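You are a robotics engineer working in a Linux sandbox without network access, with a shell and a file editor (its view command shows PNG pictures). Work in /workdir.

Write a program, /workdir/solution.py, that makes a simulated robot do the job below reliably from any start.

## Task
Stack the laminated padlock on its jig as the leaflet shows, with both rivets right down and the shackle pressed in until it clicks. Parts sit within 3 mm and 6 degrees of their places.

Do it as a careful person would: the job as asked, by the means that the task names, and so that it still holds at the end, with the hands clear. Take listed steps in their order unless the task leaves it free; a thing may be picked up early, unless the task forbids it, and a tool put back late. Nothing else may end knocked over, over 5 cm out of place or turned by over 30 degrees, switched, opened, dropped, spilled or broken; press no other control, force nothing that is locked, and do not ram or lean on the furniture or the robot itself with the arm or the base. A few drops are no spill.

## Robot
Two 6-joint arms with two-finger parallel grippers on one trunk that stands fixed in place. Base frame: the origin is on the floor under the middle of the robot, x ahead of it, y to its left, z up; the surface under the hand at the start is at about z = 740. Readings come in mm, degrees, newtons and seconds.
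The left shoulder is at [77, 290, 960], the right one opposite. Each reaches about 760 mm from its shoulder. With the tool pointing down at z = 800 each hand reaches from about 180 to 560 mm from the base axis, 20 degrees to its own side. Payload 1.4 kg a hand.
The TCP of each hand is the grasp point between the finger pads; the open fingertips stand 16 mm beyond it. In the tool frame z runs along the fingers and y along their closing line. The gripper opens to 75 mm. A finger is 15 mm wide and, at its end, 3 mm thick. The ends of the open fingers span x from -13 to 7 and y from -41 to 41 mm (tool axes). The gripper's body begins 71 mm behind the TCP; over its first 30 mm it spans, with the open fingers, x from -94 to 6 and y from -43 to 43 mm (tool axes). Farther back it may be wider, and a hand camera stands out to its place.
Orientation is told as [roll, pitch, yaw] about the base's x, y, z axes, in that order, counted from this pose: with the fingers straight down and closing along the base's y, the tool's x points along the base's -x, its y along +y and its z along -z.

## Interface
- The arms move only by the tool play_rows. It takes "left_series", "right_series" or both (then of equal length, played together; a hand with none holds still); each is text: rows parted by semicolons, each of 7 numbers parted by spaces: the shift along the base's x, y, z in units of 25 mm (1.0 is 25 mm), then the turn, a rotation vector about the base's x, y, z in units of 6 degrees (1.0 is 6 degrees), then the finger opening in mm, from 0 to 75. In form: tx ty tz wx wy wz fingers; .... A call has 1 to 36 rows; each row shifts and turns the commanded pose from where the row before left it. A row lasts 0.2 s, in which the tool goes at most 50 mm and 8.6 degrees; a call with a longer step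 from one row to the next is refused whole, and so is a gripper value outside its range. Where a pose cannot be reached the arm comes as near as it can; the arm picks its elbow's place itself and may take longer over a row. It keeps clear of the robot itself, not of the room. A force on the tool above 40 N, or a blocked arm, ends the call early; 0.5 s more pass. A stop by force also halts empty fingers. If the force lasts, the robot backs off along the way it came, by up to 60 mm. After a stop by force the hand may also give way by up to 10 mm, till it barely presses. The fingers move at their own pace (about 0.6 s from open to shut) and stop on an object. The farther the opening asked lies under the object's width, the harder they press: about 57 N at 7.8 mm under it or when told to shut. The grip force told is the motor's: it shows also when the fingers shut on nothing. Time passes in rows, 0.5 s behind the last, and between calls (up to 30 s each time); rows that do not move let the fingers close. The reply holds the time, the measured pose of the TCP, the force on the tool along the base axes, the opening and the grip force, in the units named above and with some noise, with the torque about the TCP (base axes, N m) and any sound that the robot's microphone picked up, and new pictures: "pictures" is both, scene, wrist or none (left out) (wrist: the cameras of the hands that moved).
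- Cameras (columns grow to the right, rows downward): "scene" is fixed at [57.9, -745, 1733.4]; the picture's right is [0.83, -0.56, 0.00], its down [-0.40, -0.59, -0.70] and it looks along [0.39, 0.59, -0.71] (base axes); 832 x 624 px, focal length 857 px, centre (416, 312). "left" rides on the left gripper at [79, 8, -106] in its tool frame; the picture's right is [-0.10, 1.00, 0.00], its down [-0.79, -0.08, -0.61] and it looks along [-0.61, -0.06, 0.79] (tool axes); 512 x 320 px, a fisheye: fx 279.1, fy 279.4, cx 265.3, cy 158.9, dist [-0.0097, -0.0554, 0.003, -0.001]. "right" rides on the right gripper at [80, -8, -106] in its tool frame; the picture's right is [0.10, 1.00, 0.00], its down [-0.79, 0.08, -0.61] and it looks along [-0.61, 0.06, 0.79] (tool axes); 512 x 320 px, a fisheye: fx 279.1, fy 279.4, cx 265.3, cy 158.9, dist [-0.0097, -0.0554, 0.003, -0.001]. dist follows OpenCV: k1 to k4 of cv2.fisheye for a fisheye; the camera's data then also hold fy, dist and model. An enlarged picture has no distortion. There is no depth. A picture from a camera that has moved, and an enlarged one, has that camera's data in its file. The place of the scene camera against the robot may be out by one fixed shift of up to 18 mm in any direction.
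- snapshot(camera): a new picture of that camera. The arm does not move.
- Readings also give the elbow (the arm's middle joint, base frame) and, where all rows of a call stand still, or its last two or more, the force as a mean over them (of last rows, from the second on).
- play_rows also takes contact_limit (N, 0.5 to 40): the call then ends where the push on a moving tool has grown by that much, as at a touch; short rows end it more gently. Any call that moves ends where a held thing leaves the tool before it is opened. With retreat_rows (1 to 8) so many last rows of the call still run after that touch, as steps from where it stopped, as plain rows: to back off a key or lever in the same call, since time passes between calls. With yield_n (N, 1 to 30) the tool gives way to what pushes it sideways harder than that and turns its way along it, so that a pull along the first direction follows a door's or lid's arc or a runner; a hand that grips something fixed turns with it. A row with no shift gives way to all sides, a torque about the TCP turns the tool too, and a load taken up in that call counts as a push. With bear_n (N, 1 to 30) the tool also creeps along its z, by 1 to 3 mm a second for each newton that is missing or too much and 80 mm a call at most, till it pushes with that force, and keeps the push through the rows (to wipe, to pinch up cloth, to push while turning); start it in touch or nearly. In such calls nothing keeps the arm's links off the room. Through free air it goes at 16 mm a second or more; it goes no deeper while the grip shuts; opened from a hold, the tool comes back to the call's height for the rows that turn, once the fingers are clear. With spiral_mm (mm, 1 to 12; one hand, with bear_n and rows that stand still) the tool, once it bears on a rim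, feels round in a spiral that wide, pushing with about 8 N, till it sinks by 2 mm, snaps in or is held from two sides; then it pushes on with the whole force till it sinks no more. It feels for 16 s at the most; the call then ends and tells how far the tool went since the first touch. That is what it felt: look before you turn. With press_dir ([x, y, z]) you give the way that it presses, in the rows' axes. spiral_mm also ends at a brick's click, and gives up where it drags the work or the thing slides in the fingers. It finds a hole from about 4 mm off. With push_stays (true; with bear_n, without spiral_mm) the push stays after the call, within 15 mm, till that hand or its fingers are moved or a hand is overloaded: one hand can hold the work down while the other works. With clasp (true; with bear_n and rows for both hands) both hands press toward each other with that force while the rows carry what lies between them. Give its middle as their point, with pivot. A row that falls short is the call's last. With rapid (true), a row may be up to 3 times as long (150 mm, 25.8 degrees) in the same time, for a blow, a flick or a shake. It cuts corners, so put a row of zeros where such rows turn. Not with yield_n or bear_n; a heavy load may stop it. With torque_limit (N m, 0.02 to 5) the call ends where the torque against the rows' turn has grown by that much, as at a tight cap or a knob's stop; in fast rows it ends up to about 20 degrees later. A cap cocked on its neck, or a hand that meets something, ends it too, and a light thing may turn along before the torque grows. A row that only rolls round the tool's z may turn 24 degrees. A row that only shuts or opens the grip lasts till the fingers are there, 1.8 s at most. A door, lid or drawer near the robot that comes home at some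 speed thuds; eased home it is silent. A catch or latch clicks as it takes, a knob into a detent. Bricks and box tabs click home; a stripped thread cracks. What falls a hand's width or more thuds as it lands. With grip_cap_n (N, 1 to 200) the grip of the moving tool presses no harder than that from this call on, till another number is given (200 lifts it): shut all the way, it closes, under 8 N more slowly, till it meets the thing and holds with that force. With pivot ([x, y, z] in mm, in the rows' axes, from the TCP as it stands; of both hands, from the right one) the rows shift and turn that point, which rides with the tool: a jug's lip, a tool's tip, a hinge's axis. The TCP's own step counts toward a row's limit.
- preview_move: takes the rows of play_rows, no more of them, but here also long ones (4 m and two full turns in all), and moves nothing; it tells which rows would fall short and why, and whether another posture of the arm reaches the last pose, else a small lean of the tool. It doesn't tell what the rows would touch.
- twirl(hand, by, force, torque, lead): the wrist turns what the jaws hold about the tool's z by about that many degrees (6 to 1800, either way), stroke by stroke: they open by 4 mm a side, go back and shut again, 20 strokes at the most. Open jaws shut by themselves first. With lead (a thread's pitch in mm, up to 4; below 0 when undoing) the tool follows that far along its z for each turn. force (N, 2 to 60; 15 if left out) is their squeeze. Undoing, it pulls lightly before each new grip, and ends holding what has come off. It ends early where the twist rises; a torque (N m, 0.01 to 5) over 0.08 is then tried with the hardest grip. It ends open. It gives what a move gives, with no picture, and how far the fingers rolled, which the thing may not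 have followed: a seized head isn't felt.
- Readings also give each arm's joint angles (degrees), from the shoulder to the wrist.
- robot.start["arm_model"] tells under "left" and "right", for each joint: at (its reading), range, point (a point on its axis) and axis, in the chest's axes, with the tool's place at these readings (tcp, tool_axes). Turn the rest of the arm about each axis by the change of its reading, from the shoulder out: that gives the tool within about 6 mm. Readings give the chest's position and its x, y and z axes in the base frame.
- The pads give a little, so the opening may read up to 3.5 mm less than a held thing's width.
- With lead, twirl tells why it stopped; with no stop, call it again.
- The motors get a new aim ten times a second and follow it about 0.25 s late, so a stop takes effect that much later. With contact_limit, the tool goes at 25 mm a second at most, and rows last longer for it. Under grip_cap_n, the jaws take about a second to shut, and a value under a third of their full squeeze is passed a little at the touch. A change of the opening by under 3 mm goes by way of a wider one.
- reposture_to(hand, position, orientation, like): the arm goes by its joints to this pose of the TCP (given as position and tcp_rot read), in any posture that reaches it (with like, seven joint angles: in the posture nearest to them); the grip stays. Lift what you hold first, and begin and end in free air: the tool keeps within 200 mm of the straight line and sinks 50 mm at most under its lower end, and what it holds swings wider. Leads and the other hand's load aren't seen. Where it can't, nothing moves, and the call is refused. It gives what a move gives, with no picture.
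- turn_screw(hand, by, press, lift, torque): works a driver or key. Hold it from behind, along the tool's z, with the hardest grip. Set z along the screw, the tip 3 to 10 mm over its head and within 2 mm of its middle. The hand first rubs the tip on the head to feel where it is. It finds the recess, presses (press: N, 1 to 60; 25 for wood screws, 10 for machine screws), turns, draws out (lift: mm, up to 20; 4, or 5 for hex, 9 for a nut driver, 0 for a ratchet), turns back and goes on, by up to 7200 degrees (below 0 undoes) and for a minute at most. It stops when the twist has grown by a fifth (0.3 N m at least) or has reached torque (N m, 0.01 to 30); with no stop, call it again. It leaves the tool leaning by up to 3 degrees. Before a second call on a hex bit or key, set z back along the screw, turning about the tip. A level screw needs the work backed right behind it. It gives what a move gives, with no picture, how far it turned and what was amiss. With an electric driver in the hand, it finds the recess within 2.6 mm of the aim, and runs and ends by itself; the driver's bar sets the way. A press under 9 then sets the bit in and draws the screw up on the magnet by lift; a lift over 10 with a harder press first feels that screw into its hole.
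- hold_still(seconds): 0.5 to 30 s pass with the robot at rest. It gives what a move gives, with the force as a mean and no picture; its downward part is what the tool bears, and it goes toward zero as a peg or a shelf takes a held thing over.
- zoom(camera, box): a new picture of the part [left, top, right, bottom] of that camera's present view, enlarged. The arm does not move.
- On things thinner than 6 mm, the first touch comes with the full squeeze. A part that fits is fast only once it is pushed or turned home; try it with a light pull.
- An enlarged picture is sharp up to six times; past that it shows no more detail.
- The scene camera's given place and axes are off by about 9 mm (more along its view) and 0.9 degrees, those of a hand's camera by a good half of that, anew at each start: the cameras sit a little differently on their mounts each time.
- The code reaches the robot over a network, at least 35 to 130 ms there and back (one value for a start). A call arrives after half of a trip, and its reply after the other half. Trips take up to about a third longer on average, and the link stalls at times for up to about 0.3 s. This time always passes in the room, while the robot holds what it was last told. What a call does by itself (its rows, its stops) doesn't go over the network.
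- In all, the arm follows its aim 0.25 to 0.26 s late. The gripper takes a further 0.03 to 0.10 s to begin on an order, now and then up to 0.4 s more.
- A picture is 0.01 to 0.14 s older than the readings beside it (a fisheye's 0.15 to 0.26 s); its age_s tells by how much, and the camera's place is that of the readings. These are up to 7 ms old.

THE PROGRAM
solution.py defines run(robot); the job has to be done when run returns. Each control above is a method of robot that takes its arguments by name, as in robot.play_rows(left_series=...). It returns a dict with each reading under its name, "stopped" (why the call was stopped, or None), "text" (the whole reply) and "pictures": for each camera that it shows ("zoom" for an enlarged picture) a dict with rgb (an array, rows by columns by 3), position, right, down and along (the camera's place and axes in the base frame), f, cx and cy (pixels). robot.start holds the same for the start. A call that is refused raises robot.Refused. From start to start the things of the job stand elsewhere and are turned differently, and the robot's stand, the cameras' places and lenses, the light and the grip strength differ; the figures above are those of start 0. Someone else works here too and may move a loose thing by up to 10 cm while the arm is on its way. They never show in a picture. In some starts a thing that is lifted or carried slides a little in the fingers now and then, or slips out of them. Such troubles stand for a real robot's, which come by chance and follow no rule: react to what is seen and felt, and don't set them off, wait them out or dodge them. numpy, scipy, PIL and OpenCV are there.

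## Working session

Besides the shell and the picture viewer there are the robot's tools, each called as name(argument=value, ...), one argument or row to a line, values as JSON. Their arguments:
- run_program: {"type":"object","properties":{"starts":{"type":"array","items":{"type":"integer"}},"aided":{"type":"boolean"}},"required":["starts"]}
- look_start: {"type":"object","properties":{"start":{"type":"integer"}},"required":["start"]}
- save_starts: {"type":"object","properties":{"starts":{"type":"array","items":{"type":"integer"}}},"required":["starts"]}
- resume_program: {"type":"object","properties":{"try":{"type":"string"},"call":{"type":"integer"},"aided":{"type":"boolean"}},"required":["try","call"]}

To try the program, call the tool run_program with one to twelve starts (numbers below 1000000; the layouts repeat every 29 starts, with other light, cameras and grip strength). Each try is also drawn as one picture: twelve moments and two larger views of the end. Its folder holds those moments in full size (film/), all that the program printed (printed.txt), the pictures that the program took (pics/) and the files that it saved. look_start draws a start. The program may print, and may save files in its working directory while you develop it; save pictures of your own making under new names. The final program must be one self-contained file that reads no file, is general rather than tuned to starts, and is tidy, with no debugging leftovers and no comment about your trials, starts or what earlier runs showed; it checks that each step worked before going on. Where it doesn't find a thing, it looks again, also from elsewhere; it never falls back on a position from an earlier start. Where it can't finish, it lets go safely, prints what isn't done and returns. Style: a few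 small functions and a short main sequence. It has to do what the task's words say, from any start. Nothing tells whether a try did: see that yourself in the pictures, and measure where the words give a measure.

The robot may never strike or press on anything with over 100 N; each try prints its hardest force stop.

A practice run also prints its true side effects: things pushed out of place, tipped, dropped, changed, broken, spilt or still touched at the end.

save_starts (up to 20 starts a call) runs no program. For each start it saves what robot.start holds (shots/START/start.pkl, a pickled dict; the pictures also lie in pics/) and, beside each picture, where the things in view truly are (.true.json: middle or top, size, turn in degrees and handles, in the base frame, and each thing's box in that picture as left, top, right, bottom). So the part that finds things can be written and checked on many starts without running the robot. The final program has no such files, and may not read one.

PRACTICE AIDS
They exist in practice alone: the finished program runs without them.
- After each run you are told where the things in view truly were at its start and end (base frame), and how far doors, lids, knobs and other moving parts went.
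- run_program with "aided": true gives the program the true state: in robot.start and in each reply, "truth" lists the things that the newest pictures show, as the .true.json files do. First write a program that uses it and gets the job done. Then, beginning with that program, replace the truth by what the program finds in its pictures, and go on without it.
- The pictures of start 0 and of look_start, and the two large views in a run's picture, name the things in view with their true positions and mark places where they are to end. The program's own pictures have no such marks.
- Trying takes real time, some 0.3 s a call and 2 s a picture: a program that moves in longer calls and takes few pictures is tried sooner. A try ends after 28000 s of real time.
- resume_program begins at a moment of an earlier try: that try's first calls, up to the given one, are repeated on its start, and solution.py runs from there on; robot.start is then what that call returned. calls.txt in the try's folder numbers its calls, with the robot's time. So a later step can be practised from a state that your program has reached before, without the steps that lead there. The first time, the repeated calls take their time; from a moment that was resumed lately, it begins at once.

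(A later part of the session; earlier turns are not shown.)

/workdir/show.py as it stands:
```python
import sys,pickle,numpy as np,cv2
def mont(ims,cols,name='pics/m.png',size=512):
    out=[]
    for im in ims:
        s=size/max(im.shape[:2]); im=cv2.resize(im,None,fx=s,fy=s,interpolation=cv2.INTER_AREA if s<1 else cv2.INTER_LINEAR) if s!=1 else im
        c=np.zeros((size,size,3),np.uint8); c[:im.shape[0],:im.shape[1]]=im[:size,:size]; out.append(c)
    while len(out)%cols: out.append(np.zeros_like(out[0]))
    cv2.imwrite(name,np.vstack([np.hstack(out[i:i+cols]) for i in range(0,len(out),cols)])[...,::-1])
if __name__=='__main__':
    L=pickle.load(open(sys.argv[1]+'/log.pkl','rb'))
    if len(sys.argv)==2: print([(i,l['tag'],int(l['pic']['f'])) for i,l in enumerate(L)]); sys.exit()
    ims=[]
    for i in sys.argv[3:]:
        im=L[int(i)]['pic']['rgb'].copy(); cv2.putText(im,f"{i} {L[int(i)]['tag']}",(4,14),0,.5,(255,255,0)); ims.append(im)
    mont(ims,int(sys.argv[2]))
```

```bash
cd /workdir; cat dev/p2_fit.py dev/p5_spot.py
```

```text
# ---------------------------------------------------------------- fitting shapes to pictures

def camera_of(picture):
    axes = np.c_[picture['right'], picture['down'], picture['along']]
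    return pose(picture['position'], Rot.from_matrix(axes).as_matrix())


def vivid(change):
    """A change of colour, with its hue weighted over its brightness."""
    return 2.65 * change - 1.65 * change.mean(-1, keepdims=True)


def grain_of(image):
    """For each pixel, the direction across its edge, as cosine and sine of the doubled angle; 0 where there is none."""
    dx, dy = [vivid(2 * change) for change in np.gradient(image, axis=(1, 0))]
    xx, yy, xy = (dx * dx).mean(2), (dy * dy).mean(2), (dx * dy).mean(2)
    return np.dstack([xx - yy, 2 * xy]) / (xx + yy + .1 ** 2)[..., None]


def doubled(normal):
    return np.c_[normal[:, 0] ** 2 - normal[:, 1] ** 2, 2 * normal.prod(1)]


def bands(grain, blur):
    return cv2.GaussianBlur(grain, (0, 0), blur) - .6 * cv2.GaussianBlur(grain, (0, 0), 3 * blur)


def peaks(response, count, apart=5):
    """Flat indices of the highest local maxima of a map."""
    tops = np.flatnonzero(response == cv2.dilate(response, np.ones((apart, apart))))
    return tops[np.argsort(-response.flat[tops])[:count]]


class View:
    """An undistorted picture.

    T is the camera's pose, blockers are the solids in its way, in its own axes, and free the pixels whose edges count."""

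    def __init__(self, picture):
        self.T = camera_of(picture)
        self.f, self.centre = picture['f'], np.array([picture['cx'], picture['cy']]) - .5
        self.rgb = np.asarray(picture['rgb'])[..., :3]
        self.size = np.array(self.rgb.shape[1::-1])
        self.image = cv2.GaussianBlur(np.log(self.rgb.astype(np.float32) + 25), (0, 0), .7)
        self.grain, self.free, self.blockers = grain_of(self.image), np.ones(self.rgb.shape[:2], np.float32), []

    def past(self, solids, margin):
        """The same view with more solids in its way."""
        view = copy.copy(self)
        view.blockers = self.blockers + [(solid.at(inv(self.T)), margin) for solid in solids]
        return view

    def without(self, shape):
        """The same view with the edges struck out that a shape in the room accounts for."""
        view, edges = copy.copy(self), self.edges_of(shape, pose())
        view.free = self.free.copy()
        width = 2 + 1.2 * self.f / norm(edges[:, :3] - self.T[:3, 3], axis=1)
        for a, b, w in zip(*[self.pixels(edges[:, :3] + k * edges[:, 3:6]).round().astype(int).tolist() for k in (-1.2, 1.2)], width):
            cv2.line(view.free, a, b, 0, int(w))
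        view.grain = self.grain * view.free[..., None]
        return view

    def pixels(self, P):
        C = apply(inv(self.T), P)
        return C[..., :2] / np.maximum(C[..., 2:], 1) * self.f + self.centre

    def sees(self, P):
        uv, C = self.pixels(P), apply(inv(self.T), P)
        ok = ((uv > 3) & (uv < self.size - 4)).all(1)
        for solid, margin in self.blockers:
            ok[ok] = ~solid.hides(np.zeros(3), C[ok], margin)
        return ok

    def shows(self, P):
        """Whether nearly all of these points are in sight, and finely enough to tell a shape by."""
        return self.sees(P).mean() > .8 and self.f > 2.3 * norm(P.mean(0) - self.T[:3, 3])

    def sample(self, uv, image=None):
        uv = uv.astype(np.float32)
        return cv2.remap(self.image if image is None else image, uv[..., 0], uv[..., 1],
                         cv2.INTER_LINEAR, borderMode=cv2.BORDER_REPLICATE)

    def edges_of(self, shape, T):
        """The samples of a shape that this view can see."""
        edges = shape(apply(inv(T), self.T[:3, 3]))
        return edges[self.sees(apply(T, edges[:, :3]))]

    def project(self, edges, T):
        uv = self.pixels(apply(T, edges[:, :3]))
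        along = unit(self.pixels(apply(T, edges[:, :3] + .1 * edges[:, 3:6])) - uv)
        return uv, along[:, ::-1] * [1, -1]

    def match(self, uv, normal, spread):
        """For each sample, the offset along its normal to the likeliest edge, and that edge's strength."""
        offsets = np.arange(-int(2.5 * spread) - 3, int(2.5 * spread) + 4.)
        grid = uv[:, None] + offsets[:, None] * normal[:, None]
        side = normal[:, None, ::-1] * [1.3, -1.3]
        colour = (self.sample(grid - side) + self.sample(grid) + self.sample(grid + side)) / 3
        g = np.sqrt((vivid(colour[:, 2:] - colour[:, :-2]) ** 2).mean(2))
        before, here, after = g[:, :-2], g[:, 1:-1], g[:, 2:]
        offsets = offsets[2:-2] + (after - before) / (2 * np.maximum(2 * here - before - after, 1e-6))
        strength = here ** 2 / (here ** 2 + .07 ** 2) * ((here >= before) & (here > after)) * self.sample(grid[:, 2:-2], self.free)
        best = (strength * here ** .3 * np.exp(-.5 * np.clip(offsets / spread, -9, 9) ** 2)).argmax(1)
        rows = np.arange(len(uv))
        return np.clip(offsets[rows, best], -99, 99), strength[rows, best]


def guesses(view, shape, T, give, count):
    """Poses about T at which the shape's edges run along the grain of the picture."""
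    edges = view.edges_of(shape, T)
    if len(edges) < 10:
        return []
    edges = edges[::len(edges) // 250 + 1]
    uv, normal = view.project(edges, T)
    grain = doubled(normal) * edges[:, 6:]
    flow = np.array([100 * (view.pixels(apply(nudge(T, step / 100), edges[:, :3])) - uv).ravel() for step in np.diag(give)])
    modes, sizes, _ = np.linalg.svd(flow, full_matrices=False)
    sizes = sizes / len(uv) ** .5
    found = [(0, k * modes[:, 2]) for k in np.linspace(-2.4, 2.4, 7)]
    for k, n, span, blur, keep in ((0, 41, 2.6, max(sizes * [.065, 0, .3, .6, 0, 0]), 2), (2, 11, .65, sizes[4] / 2, 1)):
        grid = np.stack(np.meshgrid(np.linspace(-span, span, n), np.linspace(-2.6, 2.6, n)), -1).reshape(-1, 2) @ modes[:, k:k + 2].T
        starts, found, image = found, [], bands(view.grain, np.clip(blur, 1.5, 7))
        for steps in (start + grid for _, start in starts):
            response = (view.sample(uv + (steps @ flow).reshape(len(steps), -1, 2), image) * grain).sum((1, 2))
            response *= np.exp(-.02 * (steps ** 2).sum(1))
            found += [(response[i], steps[i]) for i in peaks(response.reshape(n, n), keep)]
    distinct = []
    for _, step in sorted(found, key=lambda guess: -guess[0]):
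        if all(norm((step - other) @ modes * sizes) > 3 for other in distinct):
            distinct.append(step)
    return [nudge(T, step * give) for step in distinct[:count]]


def fit(view, shape, T, give, anchor):
    """Moves T till the shape's edges lie on edges of the picture; gives the pose and its score.

    give is how far each of its shifts (mm) and turns (degrees) may be from the anchor pose."""
    stiff = 1 / np.maximum(give, 1e-3) ** 2
    for spread in (6, 4, 3, 2, 1.5, 1, 1):
        edges = view.edges_of(shape, T)
        if len(edges) < 4:
            return T, 0.
        uv, normal = view.project(edges, T)
        gap, strength = view.match(uv, normal, spread)
        M = inv(view.T) @ T
        C = apply(M, edges[:, :3])
        push = np.c_[normal, -(normal * C[:, :2]).sum(1) / C[:, 2]] * view.f / C[:, 2:] @ M[:3, :3]
        J, step, away = np.c_[push, np.radians(np.cross(edges[:, :3], push))], np.zeros(6), between(anchor, T)
        for scale in np.array([1.5, 1, .7, .5, .5]) * spread:
            trust = strength * edges[:, 6] / (1 + ((gap - J @ step) / scale) ** 2) ** 2 / (1 + .5 * spread ** 2)
            step = np.linalg.solve(J.T * trust @ J + np.diag(stiff), J.T @ (trust * gap) - stiff * away)
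        T = nudge(T, step)
    return T, score(view, shape, T)


def score(view, shape, T):
    """The share of the shape's visible edges that lie on edges of the picture; those struck out count half."""
    edges = view.edges_of(shape, T)
    if not len(edges):
        return 0.
    uv, normal = view.project(edges, T)
    gap, strength = view.match(uv, normal, 1.)
    return edges[:, 6] @ (strength * np.exp(-.5 * (gap / .9) ** 2)) / (edges[:, 6] @ (1 + view.sample(uv[None], view.free)[0]) / 2 + 8)


def best(fits):
    return max(fits, key=lambda found: found[1], default=(None, 0.))


def leading(fits, count):
    return sorted(fits, key=lambda found: -found[1])[:count]


def seek(view, shape, T, give, count=4):
    """Like fit, for a shape that may lie farther from T than its edges lie from other edges."""
    give = np.asarray(give, float)
    return best(fit(view, shape, start, give, T) for start in [T, *guesses(view, shape, T, give, count)])


# ---------------------------------------------------------------- finding things

def bodies_of(things):
    return [body for thing in things for body in thing.bodies()]


def box_about(p, hx, hy):
    return lifted(rectangle(hx, hy, at=p[:2]), p[2])


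def plan_about(middle, level, reach, pitch):
    """A level square grid of points."""
    steps = np.arange(-reach, reach, pitch)
    return np.dstack([*np.meshgrid(steps + middle[0], steps + middle[1]), np.full((len(steps),) * 2, level)])


def matches(plan, turns, maps, anchor, apart):
    """The peaks of the maps, one for each turn, and the poses there; anchor is the thing's point that lies on the plan."""
    which, response = np.argmax(maps, 0), np.max(maps, 0)
    found = [k for k in peaks(response, 6, apart) if response.flat[k] > .4 * response.max()]
    return [(pose(plan.reshape(-1, 3)[k], turns[which.flat[k]]) @ pose(-np.array(anchor)), response.flat[k]) for k in found]


def colour_matches(view, thing, level, middle, reach):
    """Level poses within reach of middle at which the thing's top face stands out by its colour."""
    pitch = np.clip(thing.width / 14, 1.5, 3)
    plan = plan_about(middle, level + thing.top, reach, pitch)
    n, shade = len(plan), view.sample(view.pixels(plan)) - thing.colour
    grey = shade.mean(2, keepdims=True)
    unlike = ((shade - grey) ** 2).sum(2) / (.12 + .2 * thing.colour.std()) ** 2 + (grey[..., 0] / .33) ** 2
    like = np.float32(np.where(view.sees(plan.reshape(-1, 3)).reshape(n, n), np.exp(-.5 * unlike), .15))
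    turns, maps = [turn('z', yaw) for yaw in ([0] if thing.round else range(-85, 91, 5))], []
    for R in turns:
        shifts = np.round(np.array(thing.border()) @ R.T / pitch).astype(int)
        pad = np.abs(shifts).max()
        padded = np.pad(like, pad, constant_values=.15)
        inside, outside = [sum(padded[pad + y:, pad + x:][:n, :n] for x, y, _ in shift) / len(shift) for shift in shifts]
        maps.append(inside - outside)
    return matches(plan, turns, maps, (0, 0, thing.top), 9)


def outline_matches(view, part, level, middle, reach, turns):
    """Poses within reach of middle, in one of these turns, at which the part's edges run along edges of the picture."""
    pitch, eye = .5 + part.length / 64, view.T[:3, 3] - [*middle[:2], level]
    plan = plan_about(middle, level, reach + .5 * max(part.top, part.length), pitch)
    uv = view.pixels(plan)
    seen = view.sample(uv, view.free) * view.sees(plan.reshape(-1, 3)).reshape(uv.shape[:2])
    grain = bands(grain_of(view.sample(uv)) * seen[..., None], 1.3)
    turns, maps = [R for R in (part.shown(R, eye) for R in turns) if R is not None], []
    for R in turns:
        edges = placed(part.shape, pose(-R @ part.middle, R))(eye)
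        here, ahead = [(P - (P - eye) * P[:, 2:] / (P[:, 2:] - eye[2]))[:, :2] for P in (edges[:, :3], edges[:, :3] + .1 * edges[:, 3:6])]
        cells = np.round(here[:, ::-1] / pitch).astype(int)
        half = np.abs(cells).max(0)
        stencil = np.zeros((*(2 * half + 1), 2), np.float32)
        np.add.at(stencil, tuple((cells + half).T), -doubled(unit(ahead - here)) * edges[:, 6:])
        maps.append(sum(cv2.filter2D(grain[..., k], -1, stencil[..., k], borderType=cv2.BORDER_CONSTANT) for k in (0, 1)) / edges[:, 6].sum())
    return matches(plan, turns, maps, part.middle, 13)


def landed(view, part, T, solids):
    """T slid along the line of sight till the part's lowest side lies on what is under it."""
    middle, corners = apply(T, part.middle), part.corners(T)
    base, sight = corners[:, 2].min(), view.T[:3, 3] - middle
    foot = [*corners[corners[:, 2] < base + .7, :2].mean(0), base + .1]
    shifts = np.outer(TABLE + np.arange(0, 50, .2) - base, sight / sight[2])
    free = view.sees(middle + shifts)
    for solid in solids:
        free &= solid.gap(foot + shifts) > 0
    return pose(shifts[free.argmax()]) @ T


def seek_part(view, part, T, give, count, R=np.eye(3)):
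    """Like seek, with give about level axes through the part's middle; it starts turned by R about these."""
    level = pose(apply(T, part.middle))
    own = pose(R=R) @ inv(level) @ T
    found, quality = seek(view, placed(part.shape, own), level, give, count)
    return found @ own, quality


def seek_loose(view, part, T, give, count, R=np.eye(3)):
    """Like seek_part; a flat part seen edge-on does not count, since any straight line would pass for it."""
    T, quality = seek_part(view, part, T, give, count, R)
    return T, quality * (part.shown(T[:3, :3], view.T[:3, 3] - T[:3, 3]) is not None)


def sightings(view, part, middle, reach, solids, screen):
    """The likeliest poses of a part that lies loose within reach of middle, short of the screen: first upright, then fallen.

    Plates differ mainly in colour, so their outline alone is sought only once all have been told apart."""
    def likeliest(found, give):
        poses = [landed(view, part, T, solids) for T, _ in found]
        poses = [T for T in poses if all(solid.gap(lifted([apply(T, part.middle)[:2]], TABLE + 1)) > 0 for solid in screen)]
        fits = [seek_loose(view, part, T, give, 2) for T in poses]
        log('  sightings', [(apply(T, part.middle).round().tolist(), round(float(q), 2)) for T, q in fits])  #D
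        poses = [T for T, quality in leading(fits, 8) if quality > .15]
        return [T for k, T in enumerate(poses) if all(norm(part.corners(T) - part.corners(U), axis=1).mean() > 3 for U in poses[:k])][:3]

    if part.top < 20:
        yield from likeliest(colour_matches(view, part, TABLE + 12, middle, reach), LEVEL)
    if part.lying or part.T is not None:
        tiles = [middle[:2] + np.multiply(at, reach / 1.5) for at in itertools.product((-1, 0, 1), repeat=2)]
        found = [match for tile in tiles for match in outline_matches(view, part, TABLE + 18, tile, reach / 3, part.fallen(6))[:3 if part.lying else 6]]
        yield from likeliest(found, LEVEL if part.lying else ANY_WAY)


def scrutinise(view, part, T, solids):
    """The pose of a loose part near T; a round one may stand or lie any way. It counts as tilted only if that fits clearly better."""
    others = [pose(apply(T, part.middle), R) @ pose(-part.middle) for R in [np.eye(3), *part.fallen(20)] if part.round]
    plain = free = best(seek_loose(view, part, start, LEVEL, 2) for start in [T, *[landed(view, part, U, solids) for U in others]])
    for spin in (0, 0, 180):
        start = free[0] @ pose(R=turn('z', spin))
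        tilts = [(0, 0), *disc(22, n=6)] if free is plain or free[1] < CERTAIN else []
        free = best([free, *[seek_loose(view, part, start, ANY_WAY, 2, turn('xy', tilt)) for tilt in tilts]])
    borne = seek_loose(view, part, landed(view, part, free[0], solids), [1, 1, .1, 2, 2, 2], 0)
    log('  scrutinise', part.name, '%.2f' % plain[1], apply(plain[0], part.middle), 'borne %.2f' % borne[1], apply(borne[0], part.middle), '%.0f' % tilt_of(borne[0]), 'free %.2f' % free[1], apply(free[0], part.middle), '%.0f' % tilt_of(free[0]))  #D
    sunk = borne[0][2, 3] - free[0][2, 3]
    return best([plain, (borne[0], borne[1] - .04), (borne[0] if sunk > 0 else free[0], (free[1] - .1) * (sunk < 4))])
```

```bash
cd /workdir; cat dev/p3_shapes.py dev/dbg.py dev/draw.py
```

```text
# ---------------------------------------------------------------- what things look like
# A shape is a function that gives the edge samples which can be seen from a point, all in the thing's own axes.

def joined(*shapes):
    return lambda eye: np.vstack([np.zeros((0, 7))] + [shape(eye) if callable(shape) else shape for shape in shapes])


def placed(shape, T):
    def edges(eye):
        rows = shape(apply(inv(T), eye))
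        return np.c_[apply(T, rows[:, :3]), rows[:, 3:6] @ T[:3, :3].T, rows[:, 6]]
    return edges


def behind(shape, solids, margin=-.4):
    def edges(eye):
        rows = shape(eye)
        for solid in solids:
            rows = rows[~solid.hides(eye, rows[:, :3], margin)]
        return rows
    return edges


def below(shape, z):
    def edges(eye):
        rows = shape(eye)
        return rows[rows[:, 2] < z]
    return edges


def front(edges):
    return lambda eye: edges[facing(edges, eye)]


def back(edges):
    return lambda eye: edges[~facing(edges, eye)]


def block(outline, z0, z1, step=2.):
    return joined(loop(outline, z1, step), front(loop(outline, z0, step)))


def shaft(r, at, z0, z1, n=10):
    return lambda eye: rod(upright(at, z0, z1, n), r, eye)


def turned(profile, at=(0, 0), n=36):
    """Points all round a turned body with this profile of radii and heights."""
    return np.vstack([lifted(disc(r, at, n), z) for r, z in profile])


def contour(points, step=1.5, weight=1.):
    """The outline of the convex body that has these corners."""
    def edges(eye):
        sight = (points - eye) @ np.linalg.svd([points[0] - eye])[2].T
        corners = points[cv2.convexHull(np.float32(sight[:, 1:] / sight[:, :1]), returnPoints=False).ravel()]
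        corners = np.vstack([corners, corners[0]])
        way = np.r_[0, norm(np.diff(corners, axis=0), axis=1).cumsum()]
        here, ahead = [np.c_[tuple(np.interp(np.arange(0, way[-1] - .5, step) + on, way, c) for c in corners.T)] for on in (0, .5)]
        return np.c_[(here + ahead) / 2, unit(ahead - here), np.full(len(here), weight)]
    return edges


def can(r, at, z0, z1):
    return joined(ring(r, at, z1, 20), front(ring(r, at, z0, 20)), shaft(r, at, z0 + 1, z1 - 1, 8))


def fingers(opening):
    def one(side):
        def line(a, b, n):
            a, b = [np.array([x, side * (opening / 2 + y), z]) for x, y, z in (a, b)]
            return lines(a, b, norm(b - a) / n)
        return np.vstack([line((6, 2.99, 14.5), (6.2, 7.52, -11.4), 16), line((6.2, 7.52, -11.4), (6.5, 19.3, -40), 20),
                          line((6, 1.1, 16), (6, 2.1, 16), 3), line((4, 0, 15.8), (-4.5, 0, 15.8), 5),
                          line((-5.9, 0, 15.8), (-29.2, 0, -15), 24)])
    return joined(one(1), one(-1))


def finger_sections(opening, side):
    """Corners of the cuts through a finger, from its tip to the gripper's body."""
    cuts = [(16, -5.9, 3), (-12, -27, 7.6), (-41, -55, 19.6), (-64, -94, 27)]
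    return np.array([[(x, side * (opening / 2 + y), z) for x in (6.2, far) for y in (0, thick)] for z, far, thick in cuts])


def gripper_solids(opening):
    cuts = [finger_sections(opening, side) for side in (1, -1)]
    return [Solid(np.vstack(cut[k:k + 2])) for cut in cuts for k in range(3)] + [prism(rectangle(50, 45, at=(-44, 0)), -101, -64)]


def gripper_cloud(opening):
    """Points all over the fingers, the gripper's body and its camera."""
    square = np.array(list(itertools.product(np.linspace(-1, 1, 6), repeat=2)))
    points = [lifted(square * (22, 30) + (79, 0), -84), lifted(square * (50, 45) + (-44, 0), -64)]
    for side in (1, -1):
        cuts = finger_sections(opening, side)
        rails = np.vstack([np.linspace(a, b, 10) for a, b in zip(cuts, cuts[1:])])
        points.append(np.linspace(rails[:, :2], rails[:, 2:], 7).reshape(-1, 3))
    return np.vstack(points)


class Thing:
    """Something of known shape and colour, its y along its long side.

    T is its pose, stacked its shape on top of the stack, and lying its tilt when it has fallen over.
    necks are the places (point, direction, width) across which it can be gripped to be moved about.
    A score under faint means that it is not where it is expected."""

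    def __init__(self, name, shape, solids, outline, top, colour, lying=0, necks=()):
        self.name, self.shape, self.solids, self.colour = name, shape, solids, np.log(np.add(colour, 25.))
        self.outline, self.top, self.lying, self.T, self.stacked = outline, top, lying, None, shape
        self.width, self.length = np.ptp(outline, axis=0)
        self.round, self.middle = self.length < self.width + .1, np.array([0, 0, top / 2])
        self.squat, self.faint = lying and top < self.width, .35 if self.round else .41
        self.necks = necks if lying else [((0, 0, 3.5), (0, 1, 0), self.width)]

    def respin(self, T):
        """Takes T, which is its pose spun about its z, as its own axes from now on."""
        S, self.T = inv(T) @ self.T, T
        self.shape, self.stacked, self.solids = placed(self.shape, S), placed(self.stacked, S), [solid.at(S) for solid in self.solids]
        self.necks = [(apply(S, point), S[:3, :3] @ along, width) for point, along, width in self.necks]

    def bodies(self):
        return [solid.at(self.T) for solid in self.solids]

    def corners(self, T=None):
        return apply(self.T if T is None else T, np.vstack([solid.corners for solid in self.solids]))

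    def fallen(self, step):
        """The turns in which it may lie, about so many degrees apart; a flat thing may lean any way."""
        if self.lying:
            return list(turn('yz', list(itertools.product((self.lying, -self.lying)[:2 - self.round], range(0, 360, step)))))
        return list(turn('yxz', list(itertools.product(range(-72, 96, 3 * step), range(-48, 49, 2 * step), range(0, 180, step)))))

    def shown(self, R, eye):
        """The turn R, or for a flat thing its other side up if that faces eye; None if it is seen edge-on."""
        face = 1 if self.lying else R[:, 2] @ unit(eye)
        return R if face > .28 else R @ DOWN if face < -.28 else None

    def border(self):
        """Points just inside and just outside its top face."""
        rim = loop(self.outline, self.top, self.width / 4)
        out = np.cross(rim[:, 3:6], [0, 0, 1]) * np.clip(self.width / 14, 2, 7)
        return rim[:, :3] - out, rim[:, :3] + out


def board(name, hx, hy, thickness, colour, shapes=(), solids=()):
    outline = rectangle(hx, hy)
    screws = [ring(3.5, at, .9, 12) for at in rectangle(hx - 6.8, hy - 6.8)]
    thing = Thing(name, joined(block(outline, -thickness, 0, 3.), *screws, *shapes),
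                  [prism(outline, -thickness, 0), *solids], outline, 0, colour)
    thing.level = TABLE + thickness
    return thing


def make_jig():
    pedestal, pins = rectangle(15, 36), [(9.5, 25), (-9.5, -25)]
    shapes = [block(pedestal, 0, PEDESTAL), loop(rectangle(4.6, 31.3, at=(33.5, 0)), 0), *[shaft(2, at, 10, 38, 12) for at in pins]]
    return board('jig', 43.8, 57.8, 9.1, (85, 100, 115), shapes,
                 [prism(pedestal, 0, PEDESTAL), *[prism(disc(2, at, 6), 0, PIN_TIPS) for at in pins]])


def make_plate_tray():
    risers = [rectangle(10, 26.5, at=(x, y)) for x in (-64, 0, 64) for y in (-48, 48)]
    return board('plate tray', 97, 89, 6.4, (85, 66, 42), [], [prism(riser, 0, RISER) for riser in risers])


def make_parts_tray():
    blocks = [(rectangle(5.2, 8, at=(-49.5, 0)), 0, 9.6), (rectangle(9.9, 28, at=SHACKLE_STAND), 0, 22.1)]
    return board('parts tray', 80, 75, 6.5, (142, 111, 80), [block(*b) for b in blocks] + [can(6.24, at, 0, 14.3) for at in RIVET_STANDS],
                 [prism(*b) for b in blocks] + [prism(disc(6.24, at), 0, 14.3) for at in RIVET_STANDS])


def make_plate(name, colour, *holes):
    outline = rectangle(16.5, 32, 7)
    layers = [front(loop(outline, z, 4., .3)) for z in (5 / 3, 10 / 3)]
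    holes = joined(*[ring(2.43, at, 5, 12) for at in rectangle(9.5, 25)], *holes)
    plate = Thing(name, joined(block(outline, 0, 5), *layers, holes), [prism(outline, 0, 5)], outline, 5, colour)
    plate.stacked = joined(back(loop(outline, 5)), holes)
    return plate


def make_plates():
    legs = [ring(5.27, (0, y), 5, 20) for y in (-17, 17)]
    half = np.array([(7.5, 12.1), (5.3, 12.1), (5.3, 18), (2.6, 22.3), (-2.6, 22.3), (-5.3, 18), (-5.3, 12.1), (-7.5, 12.1)])
    return [make_plate('keyhole plate', (42, 72, 124), ring(5.33, (0, 0), 5, 20)),
            *[make_plate('core plate', STEEL, ring(8.45, (0, 0), 5, 28), *legs) for _ in range(3)],
            make_plate('latch plate', (131, 102, 39), loop(np.vstack([half, -half]), 5)),
            make_plate('shackle plate', (46, 46, 46), *legs)]


def make_cylinder():
    body, stem = [(7.3, 0), (7.9, .8), (7.9, 14.2), (7.3, 15)], [(2.45, 14), (2.45, 19.3), (2.03, 19.72)]
    solids = [Solid(turned(body, n=12)), Solid(turned(stem, n=8))]
    shape = behind(joined(contour(turned(body)), contour(turned(stem), 1.2)), solids)
    return Thing('lock cylinder', shape, solids, disc(7.9), 15, (140, 109, 46), 90)


def make_bar():
    outline = rectangle(6.89, 11.46, 2.75)
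    return Thing('locking bar', joined(block(outline, 0, 4.3, 1.2), ring(3.2, (0, 0), 4.3)), [prism(outline, 0, 4.3)], outline, 4.3, (146, 89, 48))


def make_rivet():
    shank, head = [(.4, 0), (1.92, 2.2), (1.92, 32)], [(3.6, 30), (4.1, 30.5), (4.1, 32.7), (3.08, 34)]
    solids = [Solid(turned(shank, n=8)), Solid(turned(head, n=12))]
    shape = behind(joined(contour(turned(shank), 1.2, .7), contour(turned(head), .8), ring(3.08, (0, 0), 34, 14)), solids)
    return Thing('rivet', shape, solids, disc(4.1), 34, STEEL, 86, [((0, 0, z), (0, 0, 1), 3.84) for z in (10, 20)])


def make_shackle():
    """Its long leg is at +y."""
    bow = np.array([(0, 17 * np.cos(a), 42.9 + 17 * np.sin(a)) for a in np.linspace(0, np.pi, 25)])
    axis = np.vstack([upright((0, 17), 3, 41, 20), bow, upright((0, -17), 41, 13.3, 15)])
    ball = 4.7 * np.vstack([np.eye(3), -np.eye(3), unit(np.array(list(itertools.product((-1, 1), repeat=3))))])
    knots = np.vstack([(0, 17, 4.7), bow[::6], (0, -17, 15)])
    solids = [Solid(np.vstack([a + ball, b + ball])) for a, b in zip(knots, knots[1:])]
    ends = [below(contour(turned([(3.45, z), (4.66, z + 1.8), (4.66, 40)], (0, y)), .8, .6), z + 2) for y, z in ((17, 0), (-17, 10.3))]
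    necks = [(axis[k], axis[k + 1] - axis[k - 1], 9.3) for k in (6, 14, 24, 28, 32, 36, 40, 51)]
    return Thing('shackle', joined(lambda eye: rod(axis, 4.66, eye), *ends), solids, rectangle(4.7, 21.7), 60, STEEL, 90, necks)

import pickle, sys, time, traceback, os
np.set_printoptions(precision=2, suppress=True, linewidth=220, floatmode='fixed')
STATE = dict(n=0, calls=0, robot=None, first=0, truth={}); DRAWN = []; LOGF = open('log.txt', 'w'); RECORD = []; WATCH = []
def log(*a):
    print(f"[{STATE['calls']}]", *a, file=LOGF, flush=True)
def sound(reply):
    return 'SOUND ' + str(reply['heard']) if 'heard' in reply else ''
def truth(part, T):
    c = [t for t in STATE['truth'].get('now', []) if t['name'] == part.name]
    if not c or T is None: return ''
    t = min(c, key=lambda t: norm(np.array(t['centre'][:2]) - T[:2, 3]))
    return f"TRUE {t['centre']} yaw {t['yaw']} tilt {t['tilt']} z {t['foot_top_z']}"
def show(view, items, title, *more):
    log('PIC', STATE['n'], title, *more)
    cv2.imwrite(f"v{STATE['n']:03d}.jpg", draw(view, items, f"{STATE['n']} {title}")[..., ::-1], [cv2.IMWRITE_JPEG_QUALITY, 92]); STATE['n'] += 1
def snapshot_state(bench):
    return copy.deepcopy(dict(things=[t.T for t in bench.things], stack=[bench.things.index(t) for t in bench.stack],
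        hands=[{k: (bench.things.index(v) if k == 'part' and v else v) for k, v in h.__dict__.items() if k not in ('robot', 'reply', 'lens', 'model')} for h in (bench.left, bench.right)]))
def checkpoint(bench, k):
    if k < STATE['first']: return True
    if k >= STOP: raise SystemExit
    log('=== STEP', k, 'cpu %.0f' % time.process_time(), 't', bench.left.reply['t'], bench.right.reply['t']); pickle.dump((k, snapshot_state(bench), dict(STATE['robot'].start)), open(f'state{k}.pkl', 'wb'))
def resume(bench):
    k, s, _ = pickle.load(open(RESUME, 'rb')); STATE['first'] = k
    for t, T in zip(bench.things, s['things']): t.T = T
    bench.stack = [bench.things[i] for i in s['stack']]
    for h, d in zip((bench.left, bench.right), s['hands']):
        h.__dict__.update(d); h.part = None if d['part'] is None else bench.things[d['part']]
class Spy:
    def __init__(self, robot):
        self.robot, self.start, self.Refused = robot, robot.start, robot.Refused
        if RESUME: self.start = pickle.load(open(RESUME, 'rb'))[2]
    def __getattr__(self, name):
        def call(**k):
            r = getattr(self.robot, name)(**k); STATE['calls'] += 1
            RECORD.append((name, k, {a: b for a, b in r.items() if a not in ('pictures',)}))
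            if r.get('truth'): STATE['truth']['now'] = r['truth']['things'] if isinstance(r['truth'], dict) else r['truth']
            return r
        return call
real_look = Hand.look
def look(hand, points):
    STATE['view'] = real_look(hand, points); DRAWN.clear(); return STATE['view']
Hand.look = look
def watched(name):
    real = getattr(Bench, name)
    def watch(bench, hand, part, *more):
        WATCH.append(dict(n=STATE['calls'], pic=STATE['n'], name=name, state=snapshot_state(bench), side=hand.side, part=bench.things.index(part)))
        try: return real(bench, hand, part, *more)
        finally:
            if name != 'watch_jig' or hand.part: show(STATE['view'], DRAWN, part.name, 'at', between(bench.jig.T, part.T), truth(part, part.T))
    setattr(Bench, name, watch)
for name in ('watch_part', 'watch_jig', 'watch_seat'): watched(name)
real_find = Bench.find_part
def find_part(bench, hand, view, part, middle, seats=(), *more):
    WATCH.append(dict(n=STATE['calls'], pic=STATE['n'], name='find', state=snapshot_state(bench), side=hand.side, part=bench.things.index(part), viewT=view.T, middle=middle, seats=seats, wide=STATE['wide']))
    return real_find(bench, hand, view, part, middle, seats, *more)
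Bench.find_part = find_part
real_over = Bench.overlook
def overlook(bench, *a):
    STATE['wide'] = STATE['calls']; return real_over(bench, *a)
Bench.overlook = overlook
DROPPED = set()
def sabotage(bench, hand, step):
    k = bench.things.index(step.part)
    if k not in DROPS or k in DROPPED: return
    DROPPED.add(k); rng = np.random.default_rng(int(abs(hand.joints.sum()) * 1000))
    way = (step.seat() @ inv(hand.hold))[:3, 3] - hand.T[:3, 3]; way[2] = 0
    up = raised(hand.T, max(30, PIN_TIPS + 765 - step.part.corners()[:, 2].min()) + rng.uniform(0, 15)); hand.go(up); hand.go(pose(way * rng.uniform(.1, .95)) @ up)
    hand.fingers_to(min(hand.opening + 8, 75)); hand.go(raised(hand.T, 15)); hand.fingers_to(0); log('SABOTAGE', step.part.name)
    raise Trouble('dropped on purpose')
real_prepare = prepare
def prepare(bench):
    resume(bench) if RESUME else real_prepare(bench)
real_run = run
def run(robot):
    STATE['robot'] = Spy(robot)
    try: real_run(STATE['robot'])
    except SystemExit: pass
    except Exception as e:
        log(traceback.format_exc()); print(repr(e)[:200])
    pickle.dump((RECORD, {a: b for a, b in robot.start.items() if a != 'pictures'}), open('record.pkl', 'wb')); pickle.dump(WATCH, open('watch.pkl', 'wb'))
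    log('END cpu %.0f' % time.process_time())
def draw(v,items,txt=''):
    im=np.ascontiguousarray(v.rgb.copy())
    for it in items:
        shape,T=it[:2]; w=it[2] if len(it)>2 else v
        e=w.edges_of(shape,T)
        if not len(e): continue
        uv,n=w.project(e,T); o,s=w.match(uv,n,1.)
        for p,oo,ss in zip(uv,o,s):
            q=np.round(p).astype(int); im[q[1]:q[1]+1,q[0]-1:q[0]+2]=im[q[1]-1:q[1]+2,q[0]:q[0]+1]=(0,255,0) if ss*np.exp(-.5*(oo/.9)**2)>.3 else (255,0,0)
    for i,t in enumerate(txt.split('\n')): cv2.putText(im,t,(4,14+16*i),0,.5,(255,255,0))
    return im
```

```bash
cd /workdir; ls runs | tail -20; grep -n "TROUBLE\|FAILED\|=== STEP" runs/031_start13*/log.txt | cut -c1-160 | head -60
```

```text
027_start40
028_start12
028_start2
028_start29
028_start31
028_start33
028_start8
029_start0
030_start14
030_start17
030_start2
030_start29
030_start31
030_start8
031_start11
031_start13
031_start3
031_start5
031_start7
031_start9
50:[24] === STEP 0 cpu 36 t 16.7 19.1
90:[48] TROUBLE dropped on purpose
184:[102] === STEP 1 cpu 46 t 89.2 137.5
224:[126] TROUBLE dropped on purpose
300:[166] === STEP 2 cpu 55 t 212.9 142.0
369:[198] === STEP 3 cpu 58 t 217.7 248.4
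399:[215] TROUBLE dropped on purpose
551:[291] === STEP 4 cpu 71 t 348.1 253.1
588:[312] TROUBLE dropped on purpose
663:[351] === STEP 5 cpu 80 t 415.5 253.1
701:[373] TROUBLE dropped on purpose
885:[475] === STEP 6 cpu 147 t 592.9 253.1
950:[508] === STEP 7 cpu 151 t 597.8 630.4
978:[523] TROUBLE dropped on purpose
997:[534] TROUBLE the left arm fell short
1022:[548] TROUBLE the left arm fell short
1039:[560] TROUBLE the left arm fell short
1058:[572] TROUBLE the left arm fell short
1077:[583] TROUBLE the left arm fell short
1082:[587] TROUBLE the left arm cannot reach [428.00   6.00 950.00]
1088:[592] TROUBLE the left arm fell short
1107:[604] TROUBLE the left arm fell short
1113:[609] TROUBLE the left arm fell short
1119:[614] TROUBLE the left arm fell short
1125:[619] TROUBLE the left arm fell short
1126:[619] FAILED Traceback (most recent call last):
```

```bash
cd /workdir; sed -n 978,1030p runs/031_start13/log.txt | cut -c1-210 | sed -E 's/ +/ /g'; cat lib.py | head -80
```

```text
[523] TROUBLE dropped on purpose
[524] play l 3 read-aim [ -3.96 4.00 -10.82 0.57 1.20 -0.01] F [-1.80 1.00 -1.80] open 0.0 
[525] play l 3 read-aim [-2.27 2.97 -0.63 0.24 0.66 -0.07] F [-0.70 0.30 -0.40] open 0.0 
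[526] play l 3 read-aim [-2.17 2.87 -0.63 0.23 0.56 -0.07] F [-0.70 0.70 0.00] open 9.9 
[527] play l 5 read-aim [-2.27 3.52 -7.62 0.42 0.60 0.07] F [ 0.80 -0.10 -0.50] open 9.9 
[528] play l 13 read-aim [-1.21 2.64 4.66 0.17 -0.25 -0.03] F [-2.80 2.50 -1.10] open 75.1 
[529] locate 0.61 doubt 6.2 [ 5.05 -1.33 -3.85 1.22 -0.54 2.28] twist -0.056
[529] PIC 162 overlook
[529] sightings [([459.0, -53.0, 753.0], 0.09), ([463.0, -8.0, 753.0], 0.12), ([514.0, 80.0, 760.0], 0.11), ([457.0, 174.0, 760.0], 0.14), ([584.0, 160.0, 760.0], 0.06), ([576.0, 67.0, 760.0], 0.07)]
[529] sightings [([465.0, -8.0, 753.0], 0.18), ([467.0, 9.0, 766.0], 0.2), ([449.0, -22.0, 776.0], 0.12), ([429.0, 0.0, 754.0], 0.13), ([436.0, -22.0, 769.0], 0.0), ([479.0, -25.0, 775.0], 0.18), ([454.0, -0.
[530] scrutinise shackle plate 0.48 [522.70 6.76 761.58] borne 0.56 [518.80 8.18 766.56] 47 free 0.60 [520.32 7.75 764.53] 47
[530] PIC 163 shackle plate 0.52 [518.80 8.18 766.56] tilt 47 TRUE [525.0, 4.0, 765.0] yaw 90.0 tilt 134 z [740.0, 790.0]
[531] scrutinise shackle plate 0.21 [521.76 7.52 764.93] borne 0.28 [518.89 9.62 770.75] 73 free 0.28 [522.27 8.83 766.46] 73
[531] PIC 164 shackle plate 0.24 [518.89 9.62 770.75] tilt 73 TRUE [525.0, 4.0, 765.0] yaw 90.0 tilt 134 z [740.0, 790.0]
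[532] scrutinise shackle plate 0.23 [449.61 73.96 763.58] borne 0.27 [443.73 75.82 775.26] 53 free 0.31 [449.69 76.07 763.66] 52
[532] PIC 165 shackle plate 0.23 [449.61 73.96 763.58] tilt 30 TRUE [525.0, 4.0, 765.0] yaw 90.0 tilt 134 z [740.0, 790.0]
[532] plan shackle plate left rough cost 22.5 own lean 12 tool [-35.00 0.57 86.04] open 44.0 foot -0.8
[533] play l 30 read-aim [-82.97 35.22 118.86 37.12 -30.90 -74.89] F [ 0.90 -1.10 1.10] open 44.0 
[534] play l 2 read-aim [ 1.72 0.97 -10.44 0.65 1.00 0.66] F [ 1.60 -0.80 -0.10] open 44.0 
[534] TROUBLE the left arm fell short
[535] play l 3 read-aim [ 1.72 0.97 -10.44 0.65 1.00 0.66] F [ 1.70 -0.60 -0.20] open 44.0 
[536] play l 3 read-aim [ 1.50 -0.76 0.80 -0.28 -0.14 0.34] F [ 0.70 -0.40 0.10] open 44.0 
[537] play l 3 read-aim [ 1.50 -0.66 0.70 -0.28 -0.14 0.34] F [ 1.30 -0.30 0.30] open 44.0 
[538] play l 4 read-aim [ 0.80 0.41 -0.22 -0.31 -0.01 0.10] F [-2.90 1.30 -0.70] open 44.0 
[539] play l 7 read-aim [ 2.38 3.32 -7.12 0.35 1.09 1.22] F [ 4.90 -3.90 -0.30] open 74.8 
[540] locate 0.62 doubt 1.9 [ 2.68 0.06 -0.28 0.03 0.18 -0.33] twist -0.056
[540] PIC 166 overlook
[540] sightings [([458.0, -62.0, 753.0], 0.09), ([577.0, 76.0, 760.0], 0.05), ([462.0, -10.0, 753.0], 0.13), ([453.0, 76.0, 760.0], 0.18), ([515.0, 77.0, 760.0], 0.15), ([514.0, 71.0, 760.0], 0.16)]
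[541] scrutinise shackle plate 0.13 [454.60 81.82 760.40] borne 0.21 [460.30 81.37 759.10] 28 free 0.21 [459.23 81.57 761.34] 29
[541] PIC 167 shackle plate 0.17 [460.30 81.37 759.10] tilt 28 TRUE [525.0, 4.0, 765.0] yaw 90.0 tilt 134 z [740.0, 790.0]
[542] scrutinise shackle plate 0.16 [516.07 64.78 760.40] borne 0.26 [513.57 68.01 760.84] 37 free 0.27 [516.04 68.28 757.63] 38
[542] PIC 168 shackle plate 0.22 [513.57 68.01 760.84] tilt 37 TRUE [525.0, 4.0, 765.0] yaw 90.0 tilt 134 z [740.0, 790.0]
[543] scrutinise shackle plate 0.14 [516.72 77.50 760.40] borne 0.25 [505.83 72.87 771.24] 49 free 0.36 [516.65 72.76 757.07] 48
[543] PIC 169 shackle plate 0.21 [505.83 72.87 771.24] tilt 49 TRUE [525.0, 4.0, 765.0] yaw 90.0 tilt 134 z [740.0, 790.0]
[543] sightings [([445.0, -125.0, 760.0], 0.07), ([463.0, -81.0, 769.0], 0.09), ([450.0, -63.0, 773.0], 0.08), ([449.0, -49.0, 772.0], 0.14), ([478.0, -122.0, 768.0], 0.11), ([427.0, -78.0, 774.0], 0.07), ([4
[544] scrutinise shackle plate 0.47 [521.60 6.82 765.80] borne 0.55 [520.87 7.31 766.60] 47 free 0.59 [522.34 6.71 764.69] 47
[544] PIC 170 shackle plate 0.51 [520.87 7.31 766.60] tilt 47 TRUE [525.0, 4.0, 765.0] yaw 90.0 tilt 134 z [740.0, 790.0]
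[545] scrutinise shackle plate 0.18 [456.03 68.58 770.61] borne 0.22 [454.35 68.85 772.93] 46 free 0.22 [454.31 68.85 773.01] 46
[545] PIC 171 shackle plate 0.18 [456.03 68.58 770.61] tilt 45 TRUE [525.0, 4.0, 765.0] yaw 90.0 tilt 134 z [740.0, 790.0]
[546] scrutinise shackle plate 0.19 [ 593.12 -134.14 761.95] borne 0.28 [ 595.62 -143.28 761.45] 54 free 0.29 [ 590.35 -139.42 766.24] 54
[546] PIC 172 shackle plate 0.24 [ 595.62 -143.28 761.45] tilt 54 TRUE [525.0, 4.0, 765.0] yaw 90.0 tilt 134 z [740.0, 790.0]
[546] plan shackle plate left rough cost 22.5 own lean 12 tool [-35.00 0.57 85.77] open 44.0 foot -0.8
[547] play l 30 read-aim [-80.56 45.92 103.93 32.99 -26.43 -70.37] F [-2.40 2.10 0.40] open 44.1 
[548] play l 2 read-aim [ 0.02 0.84 -12.95 0.74 1.20 0.61] F [ 1.50 -1.60 0.30] open 44.1 
[548] TROUBLE the left arm fell short
[549] play l 3 read-aim [ 0.02 0.84 -12.95 0.74 1.20 0.61] F [ 1.90 -1.90 0.40] open 44.1 
[550] play l 3 read-aim [-0.30 -0.55 -0.10 -0.02 0.10 0.20] F [-1.80 2.00 0.10] open 44.1 
[551] play l 3 read-aim [-0.30 -0.55 -0.20 -0.02 0.10 0.20] F [-0.80 1.30 -0.30] open 44.1 
[552] play l 4 read-aim [ 0.37 -0.40 -3.81 0.06 0.06 0.14] F [-3.20 2.20 -0.50] open 44.1 
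[553] play l 8 read-aim [-0.12 -0.10 -8.35 0.58 1.21 0.32] F [ 2.40 -2.60 0.80] open 74.9 
[554] locate 0.62 doubt 5.2 [-3.97 -3.26 1.03 1.05 0.42 0.62] twist -0.056
[554] PIC 173 overlook
[554] sightings [([513.0, 79.0, 760.0], 0.1), ([575.0, 76.0, 760.0], 0.07), ([575.0, 67.0, 760.0], 0.08), ([451.0, 75.0, 760.0], 0.19), ([442.0, 67.0, 750.0], 0.09), ([511.0, 57.0, 760.0], 0.1)]
import pickle,sys,time,glob,os
for f in ('p0_head','p1_geom','p2_fit','p3_shapes','p4_hand','p5_spot','p6_bench','p7_work'): exec(open(f'dev/{f}.py').read())
from show import mont
from replay import Fake,picture
np.set_printoptions(precision=2,suppress=True,linewidth=200)
exec(open('dev/draw.py').read())
LOG=[False]; DRAWN=[]; SHOWN=[]
def log(*a):
    if LOG[0]: print(*a)
def show(view,items,title,*more):
    log('PIC',title,*more); SHOWN.append((view,list(items),title)); del SHOWN[:-30]
def truth(*a): return ''
def sound(r): return ''
FAKES={}
def restore(run,w):
    d=f'runs/{run}'
    if d not in FAKES: f=Fake(d); FAKES[d]=(f,Bench(f))
    f,b=FAKES[d]; f.n=w['n']; s=copy.deepcopy(w['state']); b.stack=[b.things[i] for i in s["stack"]]
    for t,T in zip(b.things,s['things']): t.T=T
    for h,dd in zip((b.left,b.right),s['hands']):
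        h.__dict__.update(dd); h.__dict__.setdefault("drift",np.zeros(6)); h.part=None if dd['part'] is None else b.things[dd['part']]
    return b,getattr(b,w['side']),b.things[w['part']],f
def watches(run):
    return pickle.load(open(f'runs/{run}/watch.pkl','rb'))
def true_things(f):
    tr=f.R[f.n-1][2].get('truth') or []
    return tr['things'] if isinstance(tr,dict) else tr
def sabotage(*a): pass
def view_at(f,n,T):
    v=View(picture(f.d,f.idx[n+1])); v.T=T; return v
```

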